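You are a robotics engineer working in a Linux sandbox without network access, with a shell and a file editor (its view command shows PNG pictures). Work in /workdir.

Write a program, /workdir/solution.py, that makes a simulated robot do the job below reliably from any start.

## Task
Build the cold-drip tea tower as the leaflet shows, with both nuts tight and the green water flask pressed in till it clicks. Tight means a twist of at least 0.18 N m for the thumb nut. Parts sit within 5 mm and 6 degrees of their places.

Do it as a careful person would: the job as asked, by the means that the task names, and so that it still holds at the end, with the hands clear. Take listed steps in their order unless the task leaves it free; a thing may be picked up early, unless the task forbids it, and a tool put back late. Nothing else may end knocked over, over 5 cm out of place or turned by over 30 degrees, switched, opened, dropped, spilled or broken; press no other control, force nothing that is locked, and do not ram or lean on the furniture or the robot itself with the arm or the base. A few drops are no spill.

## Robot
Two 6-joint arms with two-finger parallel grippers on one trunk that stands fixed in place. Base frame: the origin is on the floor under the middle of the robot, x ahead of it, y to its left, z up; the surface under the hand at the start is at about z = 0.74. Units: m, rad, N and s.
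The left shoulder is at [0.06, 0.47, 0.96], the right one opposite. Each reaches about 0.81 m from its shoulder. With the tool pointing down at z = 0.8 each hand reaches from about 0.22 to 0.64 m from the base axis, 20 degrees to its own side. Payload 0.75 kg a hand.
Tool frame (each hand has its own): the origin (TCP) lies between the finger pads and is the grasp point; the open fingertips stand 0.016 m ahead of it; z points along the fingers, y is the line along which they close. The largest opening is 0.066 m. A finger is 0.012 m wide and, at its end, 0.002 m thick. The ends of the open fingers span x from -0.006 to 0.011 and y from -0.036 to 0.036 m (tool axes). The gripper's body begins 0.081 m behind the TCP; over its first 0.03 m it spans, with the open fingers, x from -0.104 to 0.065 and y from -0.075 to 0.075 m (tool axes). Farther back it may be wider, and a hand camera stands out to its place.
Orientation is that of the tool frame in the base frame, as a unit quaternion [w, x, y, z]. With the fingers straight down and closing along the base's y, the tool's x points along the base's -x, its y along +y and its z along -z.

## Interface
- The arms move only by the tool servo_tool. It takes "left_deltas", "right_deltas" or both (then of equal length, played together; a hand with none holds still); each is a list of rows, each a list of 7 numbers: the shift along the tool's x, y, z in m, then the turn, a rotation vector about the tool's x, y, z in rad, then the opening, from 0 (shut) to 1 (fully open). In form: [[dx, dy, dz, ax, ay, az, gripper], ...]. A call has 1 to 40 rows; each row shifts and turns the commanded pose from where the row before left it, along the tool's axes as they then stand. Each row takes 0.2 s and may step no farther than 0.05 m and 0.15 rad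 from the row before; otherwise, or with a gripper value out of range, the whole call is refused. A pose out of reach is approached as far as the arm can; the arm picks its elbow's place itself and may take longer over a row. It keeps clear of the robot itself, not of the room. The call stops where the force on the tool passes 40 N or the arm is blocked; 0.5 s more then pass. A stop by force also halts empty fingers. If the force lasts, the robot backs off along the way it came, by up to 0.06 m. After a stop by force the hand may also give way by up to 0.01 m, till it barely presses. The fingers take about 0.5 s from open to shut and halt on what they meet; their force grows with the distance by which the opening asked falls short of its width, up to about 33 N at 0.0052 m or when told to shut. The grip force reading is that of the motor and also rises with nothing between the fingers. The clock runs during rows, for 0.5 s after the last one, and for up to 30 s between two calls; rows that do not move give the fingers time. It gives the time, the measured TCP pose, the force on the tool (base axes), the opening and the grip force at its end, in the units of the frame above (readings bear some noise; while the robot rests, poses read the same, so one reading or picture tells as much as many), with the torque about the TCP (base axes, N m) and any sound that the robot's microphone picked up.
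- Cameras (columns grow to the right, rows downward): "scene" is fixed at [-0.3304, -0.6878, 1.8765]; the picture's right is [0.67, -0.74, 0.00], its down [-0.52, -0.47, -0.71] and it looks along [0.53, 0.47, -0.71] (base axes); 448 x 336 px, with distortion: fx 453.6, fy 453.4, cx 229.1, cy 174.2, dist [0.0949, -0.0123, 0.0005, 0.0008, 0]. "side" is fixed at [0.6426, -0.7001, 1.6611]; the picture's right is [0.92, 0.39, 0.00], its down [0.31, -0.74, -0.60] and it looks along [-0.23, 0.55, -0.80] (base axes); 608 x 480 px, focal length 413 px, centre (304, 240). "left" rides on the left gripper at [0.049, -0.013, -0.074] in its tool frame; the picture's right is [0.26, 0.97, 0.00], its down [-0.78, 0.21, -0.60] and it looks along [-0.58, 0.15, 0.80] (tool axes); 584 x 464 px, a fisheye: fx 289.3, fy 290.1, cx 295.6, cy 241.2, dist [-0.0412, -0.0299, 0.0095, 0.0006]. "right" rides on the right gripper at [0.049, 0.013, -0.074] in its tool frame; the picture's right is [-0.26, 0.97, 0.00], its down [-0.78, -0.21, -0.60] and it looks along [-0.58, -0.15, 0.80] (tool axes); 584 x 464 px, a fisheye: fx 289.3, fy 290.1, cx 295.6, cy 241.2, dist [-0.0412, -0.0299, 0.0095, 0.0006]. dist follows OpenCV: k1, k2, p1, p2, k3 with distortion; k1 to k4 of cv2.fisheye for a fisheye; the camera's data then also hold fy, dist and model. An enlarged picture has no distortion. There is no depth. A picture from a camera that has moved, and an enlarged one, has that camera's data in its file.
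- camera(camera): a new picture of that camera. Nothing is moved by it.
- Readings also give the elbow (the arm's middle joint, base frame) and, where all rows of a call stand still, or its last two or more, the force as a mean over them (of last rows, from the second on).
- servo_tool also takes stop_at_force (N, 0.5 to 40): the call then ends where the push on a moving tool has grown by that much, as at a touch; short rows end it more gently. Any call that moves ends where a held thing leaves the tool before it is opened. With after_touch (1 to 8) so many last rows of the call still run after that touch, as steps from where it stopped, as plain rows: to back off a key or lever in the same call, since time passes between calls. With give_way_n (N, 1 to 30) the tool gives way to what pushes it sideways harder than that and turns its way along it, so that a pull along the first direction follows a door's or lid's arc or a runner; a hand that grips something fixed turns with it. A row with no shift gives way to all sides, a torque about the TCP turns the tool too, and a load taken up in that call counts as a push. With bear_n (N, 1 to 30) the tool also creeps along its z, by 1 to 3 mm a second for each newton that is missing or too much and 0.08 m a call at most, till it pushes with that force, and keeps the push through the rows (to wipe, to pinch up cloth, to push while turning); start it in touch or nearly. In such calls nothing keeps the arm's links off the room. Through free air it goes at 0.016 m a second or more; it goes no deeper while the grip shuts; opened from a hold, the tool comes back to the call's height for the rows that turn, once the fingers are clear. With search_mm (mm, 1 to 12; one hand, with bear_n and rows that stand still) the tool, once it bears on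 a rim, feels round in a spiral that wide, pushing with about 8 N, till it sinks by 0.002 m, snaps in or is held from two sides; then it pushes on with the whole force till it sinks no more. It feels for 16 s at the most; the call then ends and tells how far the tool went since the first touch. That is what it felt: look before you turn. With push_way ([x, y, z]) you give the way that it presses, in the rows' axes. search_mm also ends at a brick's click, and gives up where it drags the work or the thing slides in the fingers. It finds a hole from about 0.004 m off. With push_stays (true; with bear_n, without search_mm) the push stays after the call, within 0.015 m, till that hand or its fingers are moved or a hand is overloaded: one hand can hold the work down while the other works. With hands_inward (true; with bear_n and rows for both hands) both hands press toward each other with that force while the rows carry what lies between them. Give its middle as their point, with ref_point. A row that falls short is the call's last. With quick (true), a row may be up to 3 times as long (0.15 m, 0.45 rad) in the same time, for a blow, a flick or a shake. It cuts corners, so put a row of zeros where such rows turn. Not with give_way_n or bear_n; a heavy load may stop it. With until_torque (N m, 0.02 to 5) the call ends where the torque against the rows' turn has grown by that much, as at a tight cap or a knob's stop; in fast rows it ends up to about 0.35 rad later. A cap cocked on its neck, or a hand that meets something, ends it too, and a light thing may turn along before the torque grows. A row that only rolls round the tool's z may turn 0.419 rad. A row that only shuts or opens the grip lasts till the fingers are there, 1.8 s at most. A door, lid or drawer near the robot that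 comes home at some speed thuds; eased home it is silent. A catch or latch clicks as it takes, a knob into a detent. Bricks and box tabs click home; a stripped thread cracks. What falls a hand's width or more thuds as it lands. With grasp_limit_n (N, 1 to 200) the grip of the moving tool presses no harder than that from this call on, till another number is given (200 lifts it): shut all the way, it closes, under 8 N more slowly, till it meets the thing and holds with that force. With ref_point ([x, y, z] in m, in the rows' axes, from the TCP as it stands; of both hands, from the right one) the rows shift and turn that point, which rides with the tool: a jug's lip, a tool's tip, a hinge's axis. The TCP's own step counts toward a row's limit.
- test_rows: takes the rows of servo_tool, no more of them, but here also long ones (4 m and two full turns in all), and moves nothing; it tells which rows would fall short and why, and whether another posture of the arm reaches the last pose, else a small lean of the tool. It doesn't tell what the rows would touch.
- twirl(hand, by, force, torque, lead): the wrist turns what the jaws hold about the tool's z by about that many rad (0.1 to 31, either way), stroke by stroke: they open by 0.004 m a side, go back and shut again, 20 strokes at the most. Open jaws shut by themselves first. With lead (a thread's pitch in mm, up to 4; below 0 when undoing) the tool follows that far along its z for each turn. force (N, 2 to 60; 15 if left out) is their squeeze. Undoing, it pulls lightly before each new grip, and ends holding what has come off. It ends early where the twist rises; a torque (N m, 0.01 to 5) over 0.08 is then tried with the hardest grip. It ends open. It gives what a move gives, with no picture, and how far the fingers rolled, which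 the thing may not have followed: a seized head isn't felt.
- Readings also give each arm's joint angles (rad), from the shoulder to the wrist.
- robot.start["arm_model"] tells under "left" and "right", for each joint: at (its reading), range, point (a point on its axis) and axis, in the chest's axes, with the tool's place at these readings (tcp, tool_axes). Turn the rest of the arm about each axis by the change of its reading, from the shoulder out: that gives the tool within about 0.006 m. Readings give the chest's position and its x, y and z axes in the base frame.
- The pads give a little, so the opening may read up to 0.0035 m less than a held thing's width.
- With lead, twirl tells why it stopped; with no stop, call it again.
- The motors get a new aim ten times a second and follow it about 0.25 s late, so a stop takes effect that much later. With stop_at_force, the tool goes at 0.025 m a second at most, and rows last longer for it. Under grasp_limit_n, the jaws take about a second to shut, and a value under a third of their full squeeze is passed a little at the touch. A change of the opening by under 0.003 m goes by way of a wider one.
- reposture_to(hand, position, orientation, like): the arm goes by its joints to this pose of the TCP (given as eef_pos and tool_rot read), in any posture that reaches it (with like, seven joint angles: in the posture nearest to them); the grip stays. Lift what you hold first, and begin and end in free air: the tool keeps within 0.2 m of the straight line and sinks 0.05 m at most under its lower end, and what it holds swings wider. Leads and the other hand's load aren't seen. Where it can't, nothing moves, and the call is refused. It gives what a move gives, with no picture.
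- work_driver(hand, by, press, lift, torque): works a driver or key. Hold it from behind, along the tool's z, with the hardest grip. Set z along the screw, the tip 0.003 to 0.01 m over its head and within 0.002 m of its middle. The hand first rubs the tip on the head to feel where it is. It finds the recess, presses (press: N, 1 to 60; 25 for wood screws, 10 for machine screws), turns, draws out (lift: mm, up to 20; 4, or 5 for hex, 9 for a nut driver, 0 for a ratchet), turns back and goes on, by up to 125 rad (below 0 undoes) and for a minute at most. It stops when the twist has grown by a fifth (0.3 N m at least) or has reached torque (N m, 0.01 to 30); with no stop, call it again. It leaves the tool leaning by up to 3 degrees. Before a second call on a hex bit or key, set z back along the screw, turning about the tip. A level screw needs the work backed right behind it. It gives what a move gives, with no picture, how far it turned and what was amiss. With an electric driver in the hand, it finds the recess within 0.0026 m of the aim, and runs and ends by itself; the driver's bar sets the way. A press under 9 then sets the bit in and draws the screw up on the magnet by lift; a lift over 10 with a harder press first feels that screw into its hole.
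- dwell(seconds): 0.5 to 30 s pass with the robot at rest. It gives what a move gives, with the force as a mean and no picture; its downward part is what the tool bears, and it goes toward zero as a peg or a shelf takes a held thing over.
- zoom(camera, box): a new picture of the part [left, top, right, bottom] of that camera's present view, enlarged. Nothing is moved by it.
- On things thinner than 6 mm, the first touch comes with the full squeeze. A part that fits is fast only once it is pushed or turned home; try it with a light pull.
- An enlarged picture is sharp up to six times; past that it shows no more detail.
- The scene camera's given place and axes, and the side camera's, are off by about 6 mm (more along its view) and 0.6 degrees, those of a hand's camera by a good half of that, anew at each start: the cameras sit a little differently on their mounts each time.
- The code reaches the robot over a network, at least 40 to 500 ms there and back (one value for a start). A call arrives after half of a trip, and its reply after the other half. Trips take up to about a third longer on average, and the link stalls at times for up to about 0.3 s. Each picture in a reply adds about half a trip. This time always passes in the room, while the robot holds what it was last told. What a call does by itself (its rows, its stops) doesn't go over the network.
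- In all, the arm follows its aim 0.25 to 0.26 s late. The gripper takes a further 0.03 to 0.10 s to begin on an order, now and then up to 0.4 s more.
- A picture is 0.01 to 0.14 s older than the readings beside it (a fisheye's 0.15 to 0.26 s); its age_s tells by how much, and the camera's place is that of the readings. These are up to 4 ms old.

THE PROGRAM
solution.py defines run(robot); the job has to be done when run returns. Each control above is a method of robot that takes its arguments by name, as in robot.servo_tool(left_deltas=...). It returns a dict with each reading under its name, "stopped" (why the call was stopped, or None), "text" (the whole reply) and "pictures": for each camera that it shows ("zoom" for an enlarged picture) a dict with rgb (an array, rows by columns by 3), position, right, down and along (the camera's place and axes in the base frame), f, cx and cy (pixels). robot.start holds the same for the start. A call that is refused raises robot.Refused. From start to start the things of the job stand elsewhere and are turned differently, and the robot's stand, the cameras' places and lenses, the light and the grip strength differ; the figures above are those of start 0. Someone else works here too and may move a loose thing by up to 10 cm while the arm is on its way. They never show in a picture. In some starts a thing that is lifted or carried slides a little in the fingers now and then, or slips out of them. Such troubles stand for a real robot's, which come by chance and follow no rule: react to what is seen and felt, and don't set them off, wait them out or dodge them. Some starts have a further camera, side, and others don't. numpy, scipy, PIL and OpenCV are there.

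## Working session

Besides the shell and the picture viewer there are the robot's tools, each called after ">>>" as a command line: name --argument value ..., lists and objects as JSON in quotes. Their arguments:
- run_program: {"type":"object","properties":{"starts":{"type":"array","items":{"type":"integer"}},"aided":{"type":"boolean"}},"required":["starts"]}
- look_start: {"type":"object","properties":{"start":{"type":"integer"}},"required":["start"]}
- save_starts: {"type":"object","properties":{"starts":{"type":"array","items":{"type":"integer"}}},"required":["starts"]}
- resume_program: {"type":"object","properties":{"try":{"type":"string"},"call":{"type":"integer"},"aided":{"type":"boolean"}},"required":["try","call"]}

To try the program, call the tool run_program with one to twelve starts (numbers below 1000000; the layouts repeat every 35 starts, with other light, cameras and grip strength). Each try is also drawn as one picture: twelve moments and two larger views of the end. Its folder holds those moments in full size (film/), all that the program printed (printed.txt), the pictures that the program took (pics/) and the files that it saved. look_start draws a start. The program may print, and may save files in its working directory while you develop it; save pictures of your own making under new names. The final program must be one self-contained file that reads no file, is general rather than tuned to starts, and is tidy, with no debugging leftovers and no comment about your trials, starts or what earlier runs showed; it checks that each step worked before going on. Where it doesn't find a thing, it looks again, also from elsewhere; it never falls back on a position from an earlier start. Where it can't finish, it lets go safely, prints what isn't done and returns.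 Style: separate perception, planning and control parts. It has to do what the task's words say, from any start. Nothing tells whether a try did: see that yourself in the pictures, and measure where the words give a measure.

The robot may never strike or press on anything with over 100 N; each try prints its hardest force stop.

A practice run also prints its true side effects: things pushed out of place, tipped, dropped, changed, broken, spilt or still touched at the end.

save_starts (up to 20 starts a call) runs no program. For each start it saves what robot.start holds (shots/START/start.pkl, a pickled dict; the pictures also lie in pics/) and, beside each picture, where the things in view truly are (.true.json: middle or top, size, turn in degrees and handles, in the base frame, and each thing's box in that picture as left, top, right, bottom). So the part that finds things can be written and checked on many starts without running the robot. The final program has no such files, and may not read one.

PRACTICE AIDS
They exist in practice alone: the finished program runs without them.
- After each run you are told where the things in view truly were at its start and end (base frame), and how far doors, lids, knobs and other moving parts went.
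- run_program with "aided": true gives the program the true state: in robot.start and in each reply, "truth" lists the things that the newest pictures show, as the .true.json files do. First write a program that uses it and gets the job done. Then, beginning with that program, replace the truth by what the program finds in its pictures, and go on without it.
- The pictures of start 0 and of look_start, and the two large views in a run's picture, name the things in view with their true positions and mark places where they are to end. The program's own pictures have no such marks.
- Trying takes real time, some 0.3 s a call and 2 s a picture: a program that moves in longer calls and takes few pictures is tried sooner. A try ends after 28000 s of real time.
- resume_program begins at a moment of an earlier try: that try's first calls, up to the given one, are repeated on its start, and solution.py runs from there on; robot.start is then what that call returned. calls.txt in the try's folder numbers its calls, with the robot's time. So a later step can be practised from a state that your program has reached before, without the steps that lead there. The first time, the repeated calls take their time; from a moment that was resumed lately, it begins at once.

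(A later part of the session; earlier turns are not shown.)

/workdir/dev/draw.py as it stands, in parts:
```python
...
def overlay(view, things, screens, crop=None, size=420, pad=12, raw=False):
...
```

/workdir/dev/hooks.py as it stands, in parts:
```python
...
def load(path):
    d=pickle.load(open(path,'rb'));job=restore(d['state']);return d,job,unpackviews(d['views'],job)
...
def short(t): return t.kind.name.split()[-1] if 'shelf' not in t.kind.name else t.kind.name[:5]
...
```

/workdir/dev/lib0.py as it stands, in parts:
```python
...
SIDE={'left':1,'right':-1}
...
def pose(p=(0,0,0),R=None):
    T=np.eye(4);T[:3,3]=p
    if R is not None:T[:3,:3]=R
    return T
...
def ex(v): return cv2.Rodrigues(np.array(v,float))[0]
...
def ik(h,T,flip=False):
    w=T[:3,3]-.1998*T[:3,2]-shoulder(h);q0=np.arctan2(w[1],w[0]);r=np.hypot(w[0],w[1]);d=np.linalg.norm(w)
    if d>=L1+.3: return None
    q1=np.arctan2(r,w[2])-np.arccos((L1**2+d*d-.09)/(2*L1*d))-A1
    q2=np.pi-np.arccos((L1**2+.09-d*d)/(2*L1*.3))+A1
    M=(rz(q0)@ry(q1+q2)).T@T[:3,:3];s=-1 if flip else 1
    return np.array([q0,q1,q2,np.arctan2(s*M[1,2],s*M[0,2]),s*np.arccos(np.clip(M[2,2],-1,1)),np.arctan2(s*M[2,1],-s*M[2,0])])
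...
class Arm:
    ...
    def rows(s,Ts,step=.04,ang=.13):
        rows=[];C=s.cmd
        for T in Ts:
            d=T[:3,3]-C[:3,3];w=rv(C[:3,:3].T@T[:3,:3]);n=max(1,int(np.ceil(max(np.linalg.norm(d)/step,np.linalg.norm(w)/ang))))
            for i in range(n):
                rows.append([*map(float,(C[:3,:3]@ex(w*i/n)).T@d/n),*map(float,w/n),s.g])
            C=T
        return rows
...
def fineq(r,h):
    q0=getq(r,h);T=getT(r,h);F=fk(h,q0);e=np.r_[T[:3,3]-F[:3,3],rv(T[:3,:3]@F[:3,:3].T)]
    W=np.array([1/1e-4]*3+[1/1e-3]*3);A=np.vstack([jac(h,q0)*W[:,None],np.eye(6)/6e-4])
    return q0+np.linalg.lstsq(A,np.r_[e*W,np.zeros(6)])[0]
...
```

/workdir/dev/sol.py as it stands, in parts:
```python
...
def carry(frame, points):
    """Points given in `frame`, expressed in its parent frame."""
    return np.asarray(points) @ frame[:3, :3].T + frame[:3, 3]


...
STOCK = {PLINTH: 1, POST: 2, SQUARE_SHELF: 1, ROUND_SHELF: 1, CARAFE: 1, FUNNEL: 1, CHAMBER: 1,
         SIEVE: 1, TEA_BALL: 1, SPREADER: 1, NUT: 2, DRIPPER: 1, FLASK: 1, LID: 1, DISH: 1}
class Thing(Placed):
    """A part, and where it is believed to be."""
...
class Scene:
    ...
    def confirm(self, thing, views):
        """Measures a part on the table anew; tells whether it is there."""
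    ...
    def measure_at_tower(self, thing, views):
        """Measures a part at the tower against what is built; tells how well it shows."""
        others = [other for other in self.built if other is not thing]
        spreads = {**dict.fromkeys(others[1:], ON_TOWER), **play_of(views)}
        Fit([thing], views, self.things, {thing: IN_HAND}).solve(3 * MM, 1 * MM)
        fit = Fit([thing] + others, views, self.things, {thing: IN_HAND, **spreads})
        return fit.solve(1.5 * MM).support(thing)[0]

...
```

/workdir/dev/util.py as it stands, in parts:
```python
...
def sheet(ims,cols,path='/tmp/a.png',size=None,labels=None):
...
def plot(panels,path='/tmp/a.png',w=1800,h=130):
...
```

```bash
cd /workdir; grep -v nudge runs/012_start12/log.txt | cut -c1-200 | sed 's/  */ /g' | head -110
```

```text
 50 0 CHECKPOINT STEP post real 32 cpu 1
 50 0 plan l c0.8 t-10 at [418 98 759] q[-0.7 0.9 1.1 -0.2 1.3 -0.6] > l c1.5 t80 at [ 482 -102 864] q[-0.7 1.1 0.9 -1.8 0.8 2.1] True
 51 85 travel l 1 dq [ 0. -4.4 -5.8 -4.6 -0.9 6.9]
 52 85 confirm post True [0.87, 314.0] [-0.3 0.1 0.1 0.1 0.3 -0.9] [439.8 97.3 750.6]
 54 87 lower l miss [ 0.3 -0.1 -0.1 4.8 -0.2 -4.2] F [-3.6 3.6 -0.5]
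 57 89 lower l miss [-1. 0.1 1.5 0.6 2.1 2.5] F [-4.1 4.2 0.8]
 58 90 gap l (0, 200) 21.1
 60 98 travel l 2 dq [ -0.5 8.8 -11.6 9.7 -2.5 -14. ]
 61 101 travel r 1 dq [ 0.2 -7.6 0.4 -1.7 -8.9 11.7]
 65 102 measure post [0.86, 547.0] change [ 0.7 -2.6 2.3 -4. -4.5 15. ] off seat [ 0.4 0.3 42.5 5.2 9.4 16.1] true [ 481. -119. 928.] yaw -180.0 {'tilt': 0, 'foot_top_z': [0.789, 1.066]}
 69 106 lower l miss [-0.4 0.3 -0.2 9.7 5.6 -7. ] F [2.2 0.4 0.9]
 73 107 measure post [0.85, 646.0] change [-1.2 -0.9 1.3 -7.4 5.7 -3.9] off seat [ -1. -1.3 29.1 -17.5 1.5 3.8] true [ 479. -117. 913.] yaw 179.0 {'tilt': 1, 'foot_top_z': [0.774, 1.051
 83 115 lower l miss [ 0.7 0. 4.2 14.3 0.7 6.4] F [-5.4 6.4 3.3]
 88 119 lower l miss [-1.5 5.3 -6.6 35.8 -8.6 -0.5] F [-6.8 8.9 9.2]
 92 120 measure post [0.88, 580.0] change [-1.2 5.9 -1.2 48.1 15.3 1.8] off seat [ 0.3 0.6 -0.6 12.2 23.5 2.5] true [ 482. -120. 885.] yaw 180.0 {'tilt': 1, 'foot_top_z': [0.746, 1.024]}
 94 123 gap l (0.041999999999999996,) 42.1
 99 125 measure post [0.85, 540.0] change [ -0.4 -0.8 0.7 -14.5 -14.4 3.9] off seat [ 0.5 0.1 0.4 -0.9 6.5 5.7] true [ 481. -118. 885.] yaw 180.0 {'tilt': 1, 'foot_top_z': [0.746, 1.023
 99 125 CHECKPOINT STEP post real 71 cpu 3
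 99 125 plan l c0.6 t-0 at [417 160 760] q[-0.7 0.7 1.5 -0.1 0.9 -0.6] > l c0.6 t90 at [479 35 863] q[-0.5 1. 1.4 1.1 -1.2 -0.6] True
 100 131 travel l 2 dq [ 1.9 -4.7 5.6 -10.1 1.4 7.6]
 101 131 confirm post True [0.92, 248.0] [-0.5 0.3 0.1 0.2 0.4 -0.9] [439.7 159.8 750.7]
 103 133 lower l miss [-0.5 -0.2 -0.6 0.4 8.8 5.2] F [-2.7 3. 1.5]
 106 136 lower l miss [ 0.9 -0.5 0.6 1.7 10.2 7. ] F [ 0. -0.1 0.5]
 107 137 gap l (0, 200) 21.1
 110 142 reposture l dq [-2.1 8. 14.7 11. 12.9 -9.9]
 111 145 travel l 2 dq [ 0.2 12. 16.3 5.1 2.1 0.7]
 112 148 travel r 2 dq [ 0.4 4.6 -6.3 -7.9 7.5 7.3]
 116 149 measure post [0.82, 555.0] change [ 0.2 0.3 1.2 2.1 -3.3 9. ] off seat [-7.4 7.7 35.2 29.8 31.6 14. ] true [477. 21. 921.] yaw -180.0 {'tilt': 2, 'foot_top_z': [0.782, 1.06]}
 120 153 lower l miss [-0.6 -0.2 0.8 0.7 4.1 2.7] F [-2.6 3.4 2.7]
 124 153 measure post [0.83, 590.0] change [ 0.1 -1.6 0.4 -12.1 0.6 -8.9] off seat [ 0.8 -1.5 27.5 -13. -3.3 -11.4] true [480. 18. 913.] yaw 179.0 {'tilt': 1, 'foot_top_z': [0.775, 1.
 137 164 lower l miss [ 0.2 -0.7 10.3 12. 4.8 13.7] F [-3.1 4.3 2.5]
 142 168 lower l miss [-2.1 3.7 -4.2 35.6 1.8 20.9] F [-8. 9.2 13.7]
 146 169 measure post [0.84, 580.0] change [-1. 4.2 0.6 31.3 7.7 12.1] off seat [ 1.2 0.6 -1.3 -4. 5.8 -8.8] true [481. 18. 885.] yaw 179.0 {'tilt': 1, 'foot_top_z': [0.746, 1.023]}
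 148 172 gap l (0.041999999999999996,) 41.9
 153 174 measure post [0.79, 558.0] change [ -1.1 -1.4 1.3 -11.3 -2.9 -2.9] off seat [ 0.6 -0.1 0.1 -10.5 1.7 -9.3] true [481. 19. 885.] yaw 179.0 {'tilt': 1, 'foot_top_z': [0.746, 1.
 153 174 CHECKPOINT STEP glass carafe real 118 cpu 7
 153 174 plan l c0.3 t-60 at [564 235 819] q[-0.7 0.9 1.4 1.2 1.1 1.1] > l c0.9 t-60 at [471 -42 844] q[-1.1 1.1 0.9 1.1 1. 1.5] True
 154 180 travel r 2 dq [-16. -21.9 12. 17. -6.2 -20.8]
 156 185 reposture l dq [ 3.1 42.1 12.3 -14.6 -4.7 15.3]
 157 188 travel l 3 dq [ 0.1 4.4 -1.8 -4.8 -4.5 -4. ]
 158 188 confirm carafe True [0.94, 158.0] [ 0.3 -0.2 -0. 0. 0. -122.1] [572. 239.5 782.5]
 160 190 lower l miss [ 0.3 0.9 -1. 2. -9.6 4.9] F [-3.7 1.8 1.1]
 162 191 lower l miss [ -0.2 0.4 -0.8 0.1 -15.4 7.4] F [-3.3 2.3 0.8]
 163 193 gap l (0, 200) 49.1
 165 203 travel l 5 dq [ 0.3 0.8 6.5 -6.6 -6. -3.3]
 166 209 travel r 1 dq [15.3 9.4 -4. 1.5 -2.5 4.1]
 170 209 measure carafe [0.83, 389.0] change [ 0.4 1.8 -0.4 13.5 -2.6 0.2] off seat [-1. 0.9 24.6 4.1 -7.1 0. ] true [478. -50. 832.] yaw 119.0 {'tilt': 0, 'foot_top_z': [0.789, 0.875]}
 173 213 lower l miss [ 0.5 -0.8 1.2 2.5 -3.5 1.4] F [ 1.7 -3.1 -1. ]
 177 214 measure carafe [0.83, 397.0] change [-0.2 -0.8 0.5 -0.9 2.8 0.8] off seat [-0.7 0.2 10.1 -2.9 6.6 0. ] true [479. -50. 817.] yaw 118.0 {'tilt': 0, 'foot_top_z': [0.775, 0.86]}
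 193 228 lower l miss [ 0.2 -0.6 0.2 3.9 14.2 -6.7] F [-1.3 9.8 5.4]
 195 229 lower l miss [-3.2 -0.3 -6. -4.2 27.7 2.9] F [-7.1 14.7 13.3]
 199 230 measure carafe [0.81, 307.0] change [-2.7 -0.7 -0.1 -0. 33. 0.9] off seat [ 0.6 -0.6 -0.1 4.8 4.8 -0. ] true [480. -51. 808.] yaw 119.0 {'tilt': 0, 'foot_top_z': [0.765, 0.85]}
 201 233 gap l (0.066,) 66.2
 206 235 measure carafe [0.71, 336.0] change [-0.2 -0.6 0.6 -6.7 -0.4 1.2] off seat [ 0.5 -0.5 0.5 1.1 4.8 0. ] true [480. -51. 808.] yaw 119.0 {'tilt': 0, 'foot_top_z': [0.765, 0.85]}
 206 235 CHECKPOINT STEP china funnel real 176 cpu 14
 206 235 plan l c0.8 t50 at [516 364 762] q[-0.5 0.8 1.6 1. 1.1 -2.3] > l c0.9 t50 at [477 -43 864] q[-1.1 1. 0.8 0.8 1.1 -1.4] True
 207 246 travel l 5 dq [ -0.6 -1.4 -13.1 -7.9 1.1 14.1]
 208 246 confirm funnel True [0.79, 224.0] [-0.1 0.7 -0. -0.1 -0.1 88.4] [518.5 368.5 749.9]
 211 249 lower l miss [ -1. -0.4 -0.2 2.4 -11.1 4.6] F [-2.9 1.1 1.4]
 213 251 lower l miss [ 0.4 0.4 0.4 4.3 -12.6 5.1] F [-2.4 1.4 1.5]
 214 252 gap l (0, 200) 52.1
 216 260 travel l 3 dq [-1.9 9.3 2.8 -2.3 4.2 -2.2]
 217 270 travel r 2 dq [ 4.1 3.1 4. 6.8 -1.1 -6.1]
 221 270 measure funnel [0.86, 439.0] change [ 2.7 -0.3 -0.2 7.7 -8.7 -0.2] off seat [ 1.3 1.2 25.2 18.8 -7.1 -0. ] true [481. -49. 877.] yaw -73.0 {'tilt': 1, 'foot_top_z': [0.866, 0.888]}
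 222 272 lower l miss [ 0.1 -0.2 -0.8 -4.8 0.1 2.3] F [ 2.2 -4.4 -0.8]
 226 273 measure funnel [0.83, 429.0] change [-0.4 -0.1 0.1 -5.3 -0.4 0. ] off seat [-0.7 0.5 13.7 0.4 0.3 -0. ] true [479. -50. 866.] yaw -73.0 {'tilt': 0, 'foot_top_z': [0.855, 0.876]}
 231 278 lower l miss [ 0.2 -0.4 0.6 15.4 8.2 -0.8] F [ 1.2 -1.7 0.1]
 234 281 lower l miss [-2.5 1.3 -6.4 17.1 31.1 17.8] F [-3.8 0. 12.4]
 238 282 measure funnel [0.89, 381.0] change [-0.7 0.5 -0. 11.8 40.1 -0.2] off seat [ 1.1 -0.7 0.3 -3.3 7. 0. ] true [482. -51. 852.] yaw -74.0 {'tilt': 1, 'foot_top_z': [0.842, 0.863]}
 240 285 gap l (0.066,) 66.1
 245 288 measure funnel [0.8, 553.0] change [ -0.7 0.1 -0.3 1.3 -17.4 0. ] off seat [ 0.6 -0.3 0.3 5.1 -3.1 -0. ] true [481. -51. 852.] yaw -74.0 {'tilt': 0, 'foot_top_z': [0.842, 0.862]}
 245 288 CHECKPOINT STEP square-holed shelf real 226 cpu 21
 245 288 plan r c1.3 t45 at [ 362 -202 760] q[ 1.1 0.6 2.2 1.6 -0.7 -0.6] > r c0.4 t45 at [ 483 -124 901] q[ 0.5 0.5 1.5 0.9 0.9 -1.7] True
 247 294 reposture r dq [-4. 35.7 -2.2 1.1 11.3 0.8]
 248 297 travel r 3 dq [-1.9 19.5 -2.6 -2.6 0.7 3.4]
 249 297 confirm squar True [0.79, 273.0] [ 1.8 0.4 -0. -0.1 0.3 1.7] [ 445.2 -211.2 745.9]
 251 299 lower r miss [ 0.6 0.4 -0.2 0.1 -2. -2.3] F [0.2 0.2 0.1]
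 253 301 lower r miss [-0.4 -0.6 0.5 11.5 -9.9 0.2] F [-1.8 -1.6 1.9]
 254 302 gap r (0, 200) 55.0
 256 309 travel l 2 dq [ -6.5 -22.8 3.6 12.3 -1.8 -5. ]
 258 315 reposture r dq [ 3.6 41. 17. 2.1 -7.6 1.5]
 259 317 travel r 3 dq [ 0.3 10.3 -3.2 -15.4 4.8 6.4]
 260 322 travel l 1 dq [ 5. 13.2 -5.9 -2.1 1.1 -0.3]
 264 323 measure squar [0.44, 875.0] change [-1.6 -0.5 1.3 -4.8 7.6 -4.5] off seat [ 0. -2.3 164.3 -12.6 21.7 0.3] true [ 482. -54. 1044.] yaw 90.0 {'tilt': 5, 'foot_top_z': [1.03, 1.058]
 265 325 lower r miss [ 0.2 0.4 3.8 -1.7 -1.5 1.7] F [5.9 1.9 1.1]
 269 326 measure squar [0.45, 859.0] change [ 1.4 -0.7 0. 5.4 -52.9 -7.4] off seat [ 1.2 -1.1 146.7 9.1 -53.5 -11.1] true [ 481. -53. 1027.] yaw 90.0 {'tilt': 4, 'foot_top_z': [1.014,
 273 330 lower r miss [ 0. 0.4 -0.5 -12.9 61.2 10.5] F [4.7 2.3 0.3]
 298 350 lower r miss [ -0.3 -3.2 -9.7 -41. 102.2 34.9] F [-0.5 -2.6 10.9]
 302 351 measure squar [0.83, 574.0] change [ -0.1 -1.8 -3.4 -32.1 48.6 15.3] off seat [ 0.4 0.4 0.2 9.7 -53.4 -9.2] true [480. -49. 887.] yaw 89.0 {'tilt': 4, 'foot_top_z': [0.879, 0.
 307 356 measure squar [0.74, 819.0] change [ -0.8 -0. 2. 12.3 -21.8 12.3] off seat [ 1.7 1.9 139.6 -8.3 -25.4 24.4] true [ 482. -48. 1026.] yaw 90.0 {'tilt': 1, 'foot_top_z': [1.019,
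 308 358 lower r miss [-1. 0.3 10.8 1.9 4.2 3.5] F [ 3.7 2. -0.1]
 312 359 measure squar [0.73, 820.0] change [-0.6 -0.5 -0.4 -0.6 4.2 4.6] off seat [ 0.5 -0.9 138.6 -2.8 -0.7 -0.3] true [ 481. -51. 1025.] yaw 89.0 {'tilt': 0, 'foot_top_z': [1.018, 1.031
 317 364 lower r miss [-0.2 0.2 6.5 -1.7 6.6 9.3] F [ 5.3 2.6 -0.1]
 321 367 lower r miss [ 1.2 -3.2 -126.3 -35.2 33.1 15.5] F [ 4.3 1.9 10.2]
 325 368 measure squar [0.77, 722.0] change [-0.4 -0.5 -0.3 1.7 0.5 -0.6] off seat [ -1.7 2.1 120.1 36.8 -32.4 -17.5] true [ 479. -47. 1006.] yaw 88.0 {'tilt': 2, 'foot_top_z': [0.997, 1.016
 330 371 measure squar [0.74, 855.0] change [-0.2 0.4 -0.1 -3.9 1.5 6.1] off seat [ -1.8 -0.1 150. 5.5 -1.5 -4.6] true [ 478. -50. 1036.] yaw 89.0 {'tilt': 0, 'foot_top_z': [1.03, 1.043]
 333 375 lower r miss [ 0.7 -0.4 19.4 -3.4 1.2 -5.2] F [4.5 2.3 0.2]
 337 376 measure squar [0.76, 772.0] change [-0.5 -0.6 -0.1 -1.5 2.3 -3.2] off seat [ -0.4 -0.5 129.1 1.1 1.3 -1.2] true [ 480. -50. 1015.] yaw 89.0 {'tilt': 0, 'foot_top_z': [1.009, 1.022
 339 379 lower r miss [ 0.4 0.2 11.3 -1.7 -1.3 4.6] F [5.1 3. 0.1]
 362 397 lower r miss [ -0.6 -2.2 -8.8 -28. 46.5 23.5] F [-0.9 -2.6 11. ]
 366 397 measure squar [0.83, 557.0] change [ 0.2 -0.5 -2.3 -12.1 26.1 -9.5] off seat [ 0.8 0.8 0.4 16.8 -20. -25.6] true [480. -48. 888.] yaw 88.0 {'tilt': 2, 'foot_top_z': [0.879, 0.
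 371 403 measure squar [0.73, 831.0] change [ -1. 0.1 1.7 6.8 -22. 18.5] off seat [ 3. 2.8 139.8 -7.3 11.8 11.4] true [ 484. -48. 1026.] yaw 89.0 {'tilt': 1, 'foot_top_z': [1.019,
 372 405 lower r miss [ 0.1 -0.3 10.2 -4.1 -1. -4.6] F [4.7 2.3 0.8]
 376 406 measure squar [0.73, 826.0] change [-0.5 -0.5 -0.1 -0.5 0.1 2.7] off seat [ -0.7 -0.3 139.7 3.6 1.4 5.5] true [ 480. -50. 1026.] yaw 89.0 {'tilt': 1, 'foot_top_z': [1.019, 1.032
 377 408 lower r miss [-0.1 0. 0.4 -6.2 4. -3.3] F [4.5 2.5 0.2]
 382 412 lower r miss [ -0.2 -3.6 -126.6 -34.6 35. 10.7] F [3.9 0.1 9. ]
 386 413 measure squar [0.77, 727.0] change [ 0. -0.5 -0.6 0.2 10.2 -4.6] off seat [ -0. 2.6 120.1 35.7 -24. -22.7] true [ 480. -47. 1006.] yaw 88.0 {'tilt': 2, 'foot_top_z': [0.997, 1.016
 387 415 SETBACK do the square-holed shelf doesn't go in
 387 415 Traceback (most recent call last):
 File "/workdir/dev/hooks.py", line 104, in run
```

View /workdir/runs/012_start12/film.png

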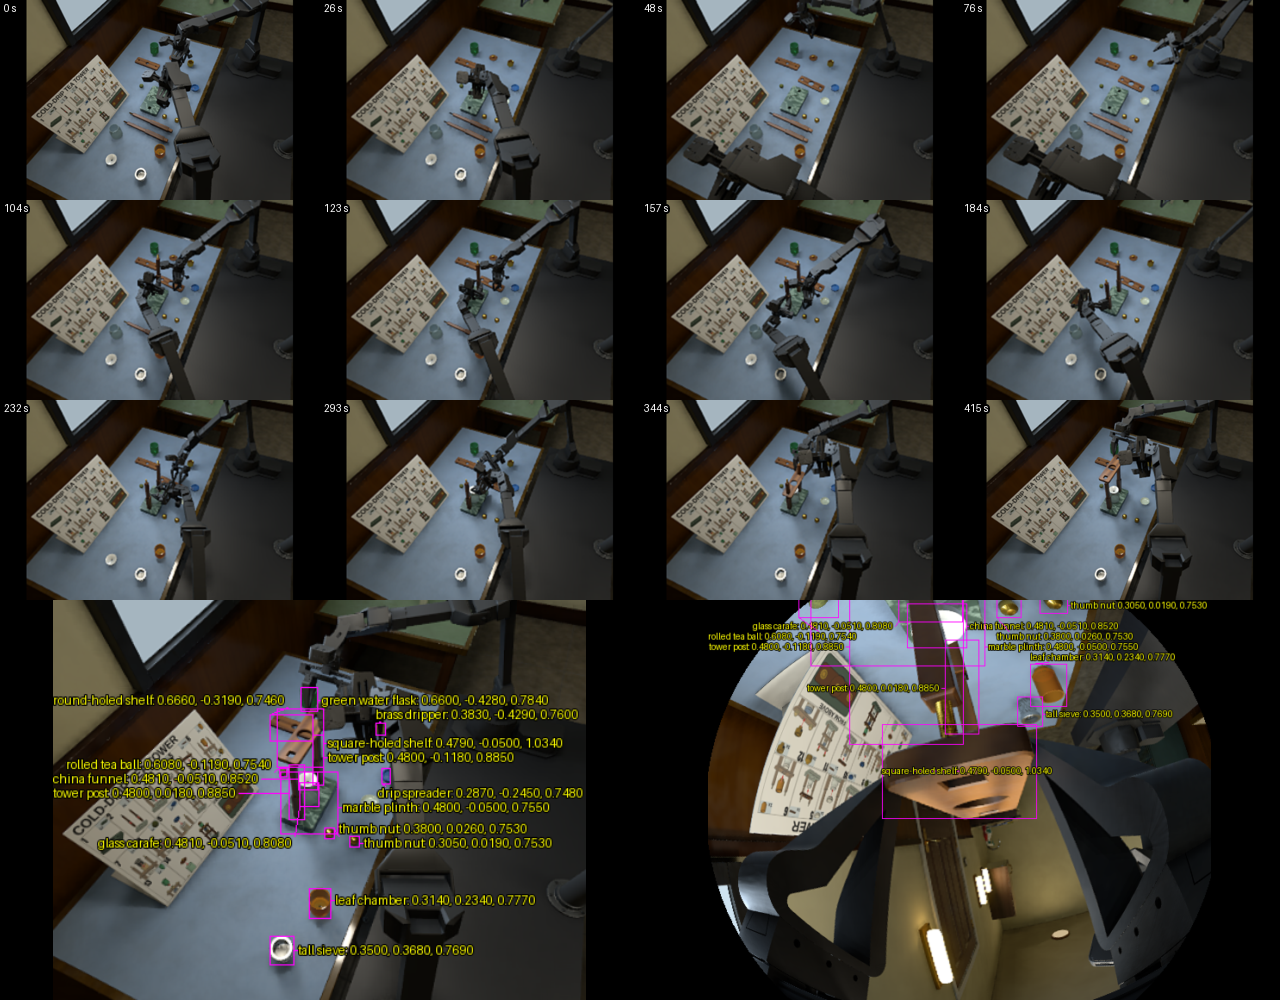

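```bash
cd /workdir && awk '($1>=65&&$1<=88)||($1>=124&&$1<=142)||($1>=177&&$1<=184)||($1>=226&&$1<=234)||($1>=312&&$1<=321)' runs/012_start12/log.txt | grep nudge | sed 's/  */ /g' | cut -c1-140
cat > dev/show.py <<'EOF'
"show.py run call [call..]: refits and draws recorded measurements"
from hooks import *
import glob
def refit(path):
    d,job,views=load(path);sc=job.scene
    if 'tower' in path: th=sc.things[d['thing']];r=sc.measure_at_tower(th,views,*d.get('args',()),**d.get('kw',{}));show=list(dict.fromkeys([th]+sc.built))
    else:
        th=Thing({k.name:k for k in STOCK}[d['thing'][0]],d['thing'][1]);sc.things=[t for t in sc.things if not(t.kind is th.kind and np.allclose(t.frame,th.frame))];r=sc.confirm(th,views);show=[th]+sc.things
    return d,job,views,th,r,show
if __name__=='__main__':
  ims=[];lab=[];raw='raw' in sys.argv;size=600 if 'big' in sys.argv else 460
  for c in [a for a in sys.argv[2:] if a.isdigit()]:
    path=glob.glob(f'/workdir/runs/{sys.argv[1]}/m/{int(c):04d}*')[0]
    d,job,views,th,r,show=refit(path)
    if len(views)==3 and 'all' not in sys.argv: views=views[::2]
    if 'zoom' in sys.argv: views=views[-1:]
    for v in views: ims.append(draw.overlay(v,show,job.scene.things,None if 'full' in sys.argv else carry(th.frame,th.solid.skin),size,30,raw));lab.append(f'{c} {short(th)} {np.round(r,2)}')
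  util.sheet(ims,min(len(ims),3 if size==600 else 4),labels=lab)
EOF
./p dev/show.py 012_start12 73 177 221 264 312 302
```

```text
 66 104 . nudge l [-0.1 -0.5 -8. ] [ -5.2 -9.4 -16.1] went [ 2.4 0.8 -3.5] F [-6.2 0.1 1. ]
 67 104 . nudge l [-2.5 -1.3 0. ] went [-3.8 -0.5 -8.8] F [ 3.8 0.5 -1. ]
 68 105 . nudge l [ 1.3 -0.8 -2.3] went [ 1.6 -0.1 0.1] F [-7.4 2.5 0.7]
 69 106 . nudge l [-0.2 -0.7 -2.4] went [ 0.3 -0.6 -2.2] F [1.4 1.7 0.9]
 74 108 . nudge l [-0. 1.6 0. ] went [ 1.3 2. -0.4] F [-8. 0.6 0.1]
 75 109 . nudge l [-1.3 -0.3 0. ] went [-2.6 -0.9 -4.3] F [ 2.9 1. -1.5]
 76 110 . nudge l [1.3 0.6 0. ] went [1.2 0.7 0.7] F [-7. 1.1 0.4]
 77 111 . nudge l [ 0. 0. -3.] went [ 1.7 -0.1 -1.2] F [-6.4 -0.6 1.5]
 78 111 . nudge l [-1.7 -0. 0. ] went [-0.8 -0. -1.9] F [4.1 1. 2.8]
 79 112 . nudge l [-0.9 -0. -3. ] went [ 0.2 -1.1 -0.1] F [3.3 1. 6.3]
 80 113 . nudge l [-1.1 1.1 0. ] went [ 0. 0.1 -0.1] F [3.4 0.2 5.5]
 81 114 . nudge l [-1.1 1. 0. ] went [-3.1 1.6 -5.8] F [ 4.9 -1.1 1.6]
 82 115 . nudge l [ 2. -0.5 0. ] went [-0. -0.2 -2.1] F [-8.3 2.3 2.9]
 83 115 . nudge l [ 2. -0.3 0. ] went [ 1.5 -0.8 -0.1] F [-8.3 1.4 3.3]
 84 116 . nudge l [ 0. 0. -6.] went [ 0.7 0.1 -5.1] F [-6.7 1.1 2.1]
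 85 117 . nudge l [ 0. 0. -6.] went [ 1.5 -0.8 -1.3] F [-8.4 2.2 3.8]
 86 118 . nudge l [ 0. 0. -6.] went [ 0.3 0.3 -6.5] F [-11. 2.2 3.7]
 87 118 . nudge l [ 0. 0. -6.] went [ 1.2 -0.9 -0.3] F [-12.7 3.1 7.7]
 88 119 . nudge l [ 0. 0. -6.] went [ 1.4 -1.2 -0. ] F [-10.9 2.4 9.2]
 125 155 . nudge l [-1.5 0.9 0. ] went [-2.6 1. -3.7] F [1.6 0.5 0.3]
 126 156 . nudge l [ 1.1 -0.1 0. ] went [ 1.5 0.2 -0.2] F [-5.1 2.5 1.6]
 127 156 . nudge l [-0.3 -0.4 -3. ] went [ 1.2 -0.3 -0.9] F [-3.7 2.2 1.1]
 128 157 . nudge l [-1.6 -0.1 0. ] went [-1.5 -0.4 -2.5] F [2.4 2.2 2.9]
 129 158 . nudge l [-0. 0.4 -2.3] went [-0.1 0.1 -0. ] F [-3.4 1.6 2.6]
 130 159 . nudge l [ 0.1 0.3 -2.3] went [ 0.3 -0.3 -0.1] F [-6.6 1. 6.1]
 131 160 . nudge l [-0.2 0.6 -2.1] went [ 0.4 -0.2 -0.1] F [-7.3 2.7 8. ]
 132 160 . nudge l [-0.6 0.8 -2. ] went [ 0. -0.6 -0.4] F [-0.5 0.3 6. ]
 133 161 . nudge l [-0.7 1.4 0. ] went [-0. 0. 0.] F [ 1.6 -0.6 6.4]
 134 162 . nudge l [-0.6 1.3 0. ] went [-1.5 2.6 -5. ] F [ 2.8 -1.1 1.2]
 135 163 . nudge l [ 0.9 -1.3 0. ] went [ 0.2 -0.1 -2.7] F [-4.8 0.9 3.3]
 136 164 . nudge l [ 0.6 -1.2 0. ] went [-0. -0.5 -3.7] F [-3.9 1.3 2.1]
 137 164 . nudge l [ 0.7 -0.7 0. ] went [ 0.1 -0.2 -0.5] F [-4.8 2.3 2.5]
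 138 165 . nudge l [ 0. 0. -6.] went [ 0.2 0. -4.7] F [-4.4 2.7 3.4]
 139 166 . nudge l [ 0. 0. -6.] went [ 0.4 -0.5 -4.4] F [-6.8 2.4 5. ]
 140 167 . nudge l [ 0. 0. -4.7] went [ 1. -0.7 -0.2] F [-7.6 3.4 7.3]
 141 167 . nudge l [ 0. 0. -4.5] went [ 0.8 -0.9 -0.2] F [-6.2 2.1 9.4]
 142 168 . nudge l [ 0. 0. -4.3] went [ 1.7 -0.7 -0.2] F [-11.4 4.3 13.7]
 178 215 . nudge l [ 0.6 0.6 -3. ] went [-0.3 1. -2.6] F [ 2.2 -0.2 0.1]
 179 216 . nudge l [ 0.9 -0.5 0. ] went [ 1. -0.5 0.5] F [-7.6 -0.1 0. ]
 180 217 . nudge l [ 0. 0. -3.] went [ 0.2 -0.2 -2.9] F [-7.1 -0.3 -0.6]
 181 218 . nudge l [-0.3 0.2 -3. ] went [-0.2 0.1 -2. ] F [-4.9 -0.1 0.3]
 182 219 . nudge l [ 0. 0. -2.2] went [ 0.4 0.9 -1.6] F [-7.9 0.3 2.3]
 183 219 . nudge l [-0.5 -0.8 0. ] went [ 0.4 0.4 -0. ] F [1.3 0.4 2.9]
 184 220 . nudge l [-0.9 -1.2 0. ] went [-0.2 0.2 -0.4] F [2.2 0.6 4.7]
 227 275 . nudge l [0.8 0.4 0. ] went [2.4 1. 4.8] F [-6.4 -0.3 0.3]
 228 276 . nudge l [-1.7 -0.6 0. ] went [-2.2 -0.1 -5. ] F [4.3 0. 0.1]
 229 277 . nudge l [ 0.5 -0.5 -3. ] went [ 0. -1. -4.] F [ 3.4 -0.8 0. ]
 230 278 . nudge l [ 0.5 0.5 -3. ] went [ 0.8 0.7 -2.2] F [ 2.5 -0.3 0.5]
 231 278 . nudge l [-0.3 -0.2 -3. ] went [-0.8 -0.2 -3.9] F [2.1 0.3 0.1]
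 232 279 . nudge l [ 0. 0. -6.] went [ 0.7 0.1 -2.9] F [ 2.4 -0.6 2.7]
 233 280 . nudge l [ 0. 0. -6.] went [1.3 0.7 0.1] F [-1.6 -1.5 7.4]
 234 281 . nudge l [ 0. 0. -6.] went [ 0.8 0.8 -0.1] F [-1.8 -3.3 12.4]
 313 361 . nudge r [-0. 1.1 0. ] went [0.2 2. 0.5] F [ 5.5 -0.2 0.6]
 314 362 . nudge r [-0.2 -0.9 0. ] went [-0.7 -0.6 -0.7] F [ 5.4 -0.4 -1.2]
 315 362 . nudge r [ 0.5 -0.3 0. ] went [ 2.3 -0.8 1.1] F [ 3. -0.8 0.6]
 316 363 . nudge r [-1.8 0.5 0. ] went [-1.1 0.6 -5.2] F [ 4.7 -0.5 0.3]
 317 364 . nudge r [-0.8 -0.1 0. ] went [-0.7 -0.4 -0.8] F [ 5.9 -0. -0.1]
 318 365 . nudge r [ 0. 0. -6.] went [-0.8 0. -7.1] F [4.7 1. 0. ]
 319 366 . nudge r [ 0. 0. -6.] went [-0.1 0.6 -5.4] F [3.3 0.3 0.4]
 320 366 . nudge r [ 0. 0. -6.] went [ 0.8 1.8 -1.8] F [ 3. -0.4 5.8]
 321 367 . nudge r [ 0. 0. -6.] went [0.3 1.3 1. ] F [ 4.7 -0.2 10.2]
```

View /tmp/a.png

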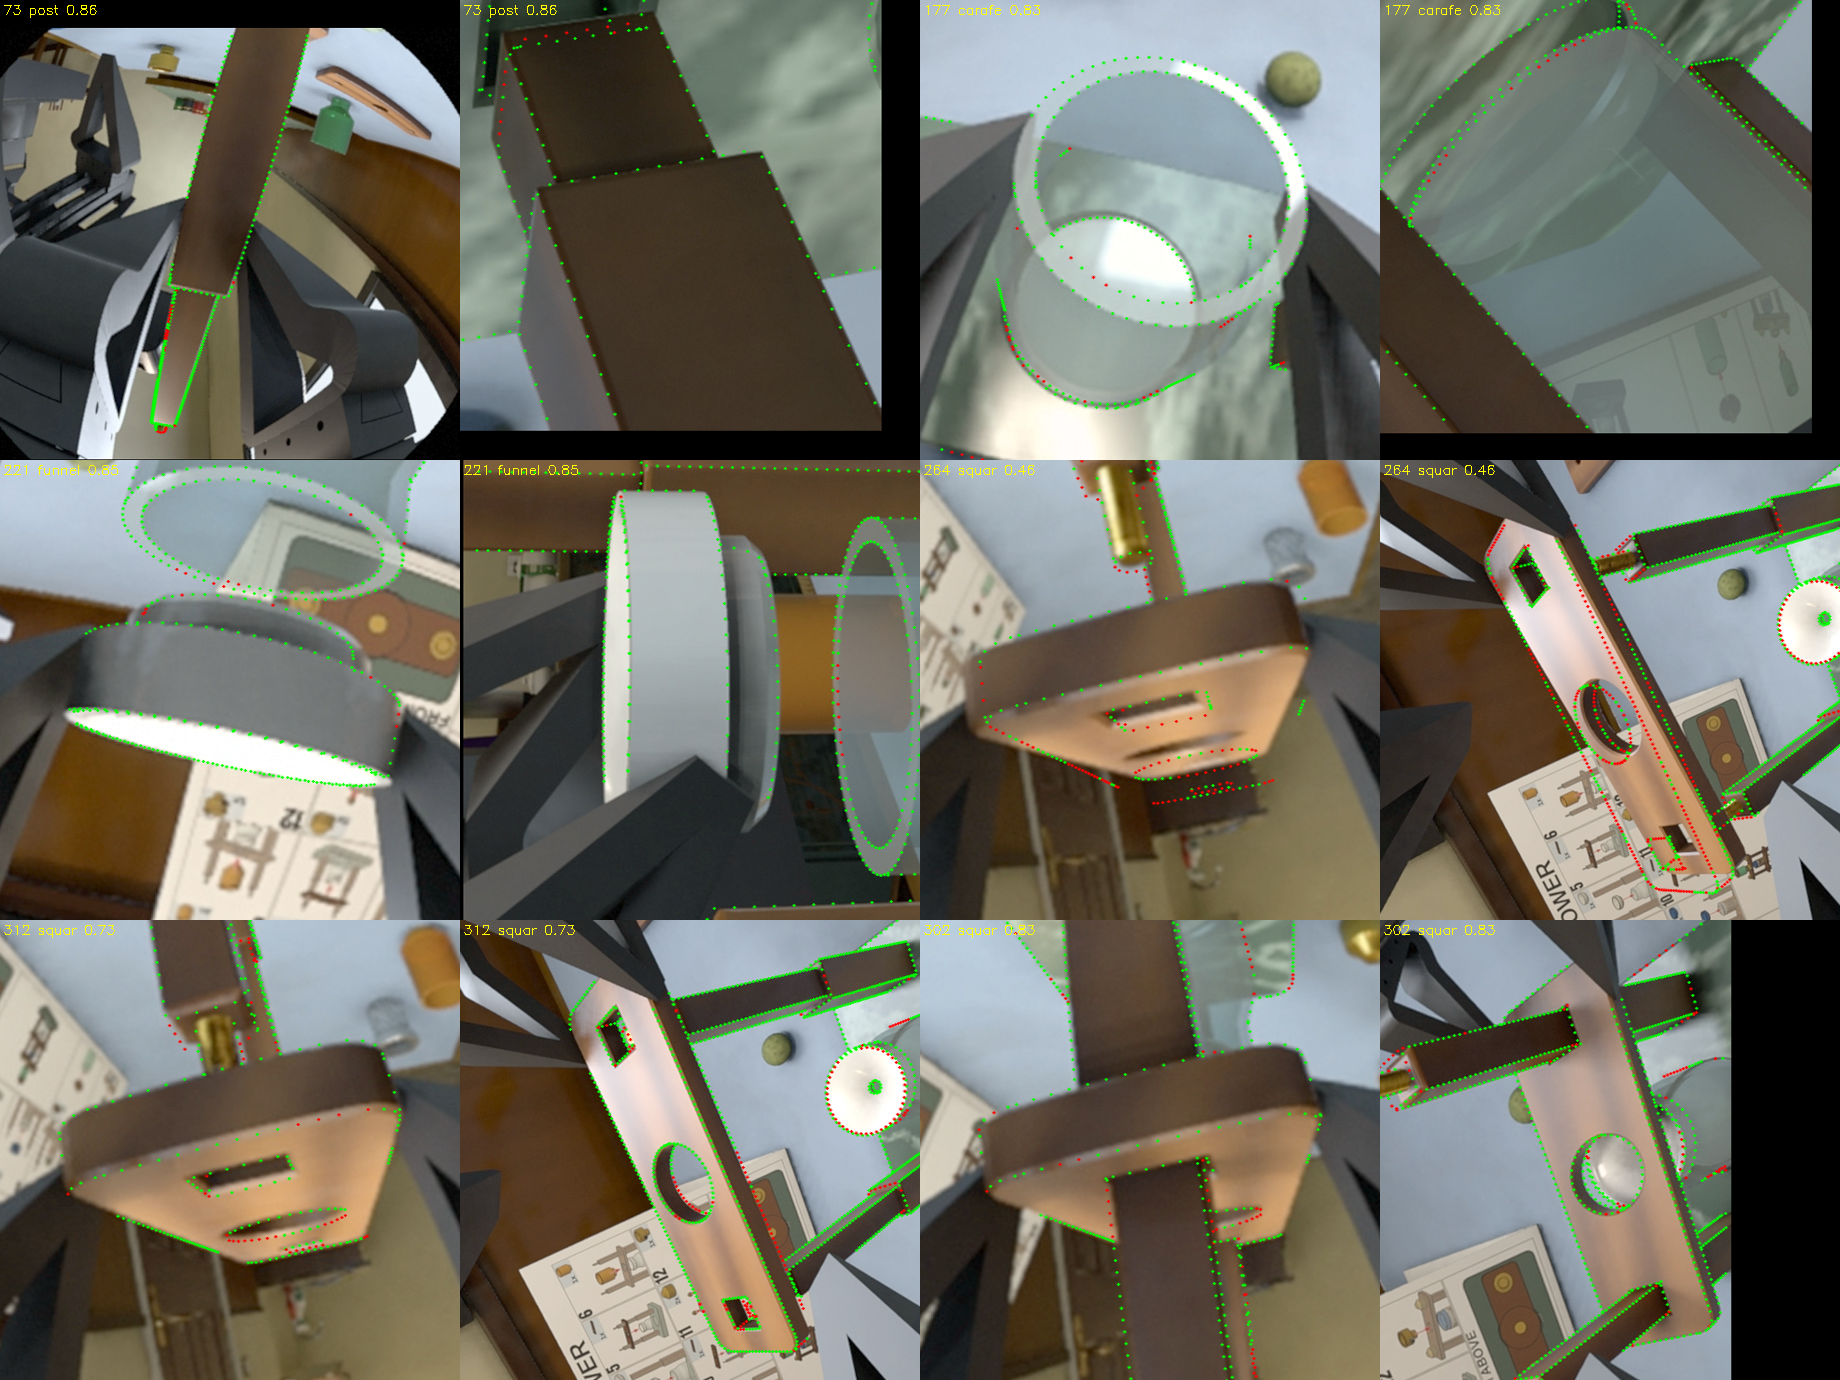

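```bash
cd /workdir && cat > solution.py <<'EOF'
import sys; sys.path.insert(0,'/workdir/dev')
from lib0 import *
def run(robot):
    A={h:Arm(robot,h) for h in SIDE};log=[]
    def go(tag,f):
        kw={}
        for h,a in A.items():
            Ts=f(h,a.cmd);kw[h+'_deltas']=np.round(a.rows(Ts),9).tolist();a.cmd=Ts[-1]
        r=robot.servo_tool(**kw);r.pop('pictures',0);log.append(dict(tag=tag,r=r,cmd={h:A[h].cmd for h in A}))
    # left: shifts, right: turns
    for ax,s in((0,1),(0,-1),(1,1),(2,-1)):
        e=np.eye(3)[ax]*s;w=np.eye(3)[[2,0,1][ax]]*s
        go('pre',lambda h,C:[pose(e*.03)@C if h=='left' else C@pose(R=ex(w*.06))])
        for k in range(36): go(f'{ax}{s}',lambda h,C:[pose(e*.000125)@C if h=='left' else C@pose(R=ex(w*.00125))])
    pickle.dump((log,{k:v for k,v in robot.start.items() if k!='pictures'}),open('log.pkl','wb'))
EOF
```

```text
(no output)
```

>>> run_program --starts '[0]' --aided true

```text
start 0: the program ran to its end; ended at 135 s after 148 calls; force stops 0; side effects: none; picture: runs/013_start0/film.png
truly, at the start (base frame, m): tower post middle [0.52, 0.109, 0.751], turned -90.0 degrees; tower post middle [0.399, 0.163, 0.751], turned -87.0 degrees; square-holed shelf middle [0.556, -0.213, 0.746], turned -6.0 degrees; round-holed shelf middle [0.748, -0.347, 0.746], turned 88.0 degrees; glass carafe middle [0.557, 0.242, 0.782], turned -56.0 degrees; china funnel middle [0.59, 0.393, 0.75], turned 40.0 degrees; leaf chamber middle [0.358, 0.388, 0.777], turned -94.0 degrees; tall sieve middle [0.38, 0.256, 0.769], turned 75.0 degrees; rolled tea ball middle [0.283, -0.01, 0.754], turned 6.0 degrees; drip spreader middle [0.288, -0.205, 0.748], turned 169.0 degrees; brass dripper middle [0.512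, -0.36, 0.76], turned 42.0 degrees; walnut lid middle [0.366, -0.301, 0.753], turned -100.0 degrees; thumb nut middle [0.277, 0.11, 0.753], turned 85.0 degrees; thumb nut middle [0.35, 0.03, 0.753], turned -177.0 degrees; green water flask middle [0.424, -0.45, 0.784], turned 112.0 degrees; tiny dish middle [0.31, -0.125, 0.746], turned -90.0 degrees
truly, at the end (base frame, m): tower post middle [0.52, 0.109, 0.751], turned -90.0 degrees; tower post middle [0.399, 0.163, 0.751], turned -87.0 degrees; square-holed shelf middle [0.556, -0.213, 0.746], turned -6.0 degrees; round-holed shelf middle [0.748, -0.347, 0.746], turned 88.0 degrees; glass carafe middle [0.557, 0.242, 0.782], turned -56.0 degrees; china funnel middle [0.59, 0.393, 0.75], turned 40.0 degrees; leaf chamber middle [0.358, 0.388, 0.777], turned -94.0 degrees; tall sieve middle [0.38, 0.256, 0.769], turned 75.0 degrees; rolled tea ball middle [0.283, -0.01, 0.754], turned 6.0 degrees; drip spreader middle [0.288, -0.205, 0.748], turned 169.0 degrees; brass dripper middle [0.512, -0.36, 0.76], turned 42.0 degrees; walnut lid middle [0.366, -0.301, 0.753], turned -100.0 degrees; thumb nut middle [0.277, 0.11, 0.753], turned 85.0 degrees; thumb nut middle [0.35, 0.03, 0.753], turned -177.0 degrees; green water flask middle [0.424, -0.45, 0.784], turned 112.0 degrees; tiny dish middle [0.31, -0.125, 0.746], turned -90.0 degrees
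```

```bash
cd /workdir && cat > /tmp/t.py <<'EOF'
from lib0 import *
import util
log,st=pickle.load(open('runs/013_start0/log.pkl','rb'));P=[]
for h in SIDE:
  for tag in('01','0-1','11','2-1'):
    L=[e for e in log if e['tag']==tag]
    q=np.array([fineq(e['r'],h) for e in L]);c=np.array([ik(h,e['cmd'][h]) for e in L])
    P.append((h+tag,list((q-q[0]).T*1e3)))
    print(h,tag,L[0]['cmd'][h][:3,3]*1e3,(c[-1]-c[0])*1e3)
util.plot(P,w=1400,h=130)
EOF
./p /tmp/t.py
```

```text
left 01 [432.225 221.8   997.4  ] [  5.3517  13.0661 -19.751    0.0628   6.6876   5.3428]
left 0-1 [406.475 221.8   997.4  ] [ -5.9915 -12.0546  17.3017  -0.0708  -5.2529  -5.9774]
left 11 [402.1   251.925 997.4  ] [ 9.0946 -7.7035 10.5833  0.1071 -2.8775  9.0789]
left 2-1 [402.1   256.3   967.275] [  0.       3.7541   9.8464  -0.0008 -13.6004   0.003 ]
right 01 [ 275.9  -89.7 1055.1] [ 0.    0.    0.    0.    0.   43.75]
right 0-1 [ 275.9  -89.7 1055.1] [  0.     0.     0.     0.     0.   -43.75]
right 11 [ 275.9  -89.7 1055.1] [  9.252   30.4741 -43.6707 -21.0006  51.7582   4.8474]
right 2-1 [ 275.9  -89.7 1055.1] [ 17.2286 -16.0434  26.3921 -37.8539 -28.6193  12.4403]
```

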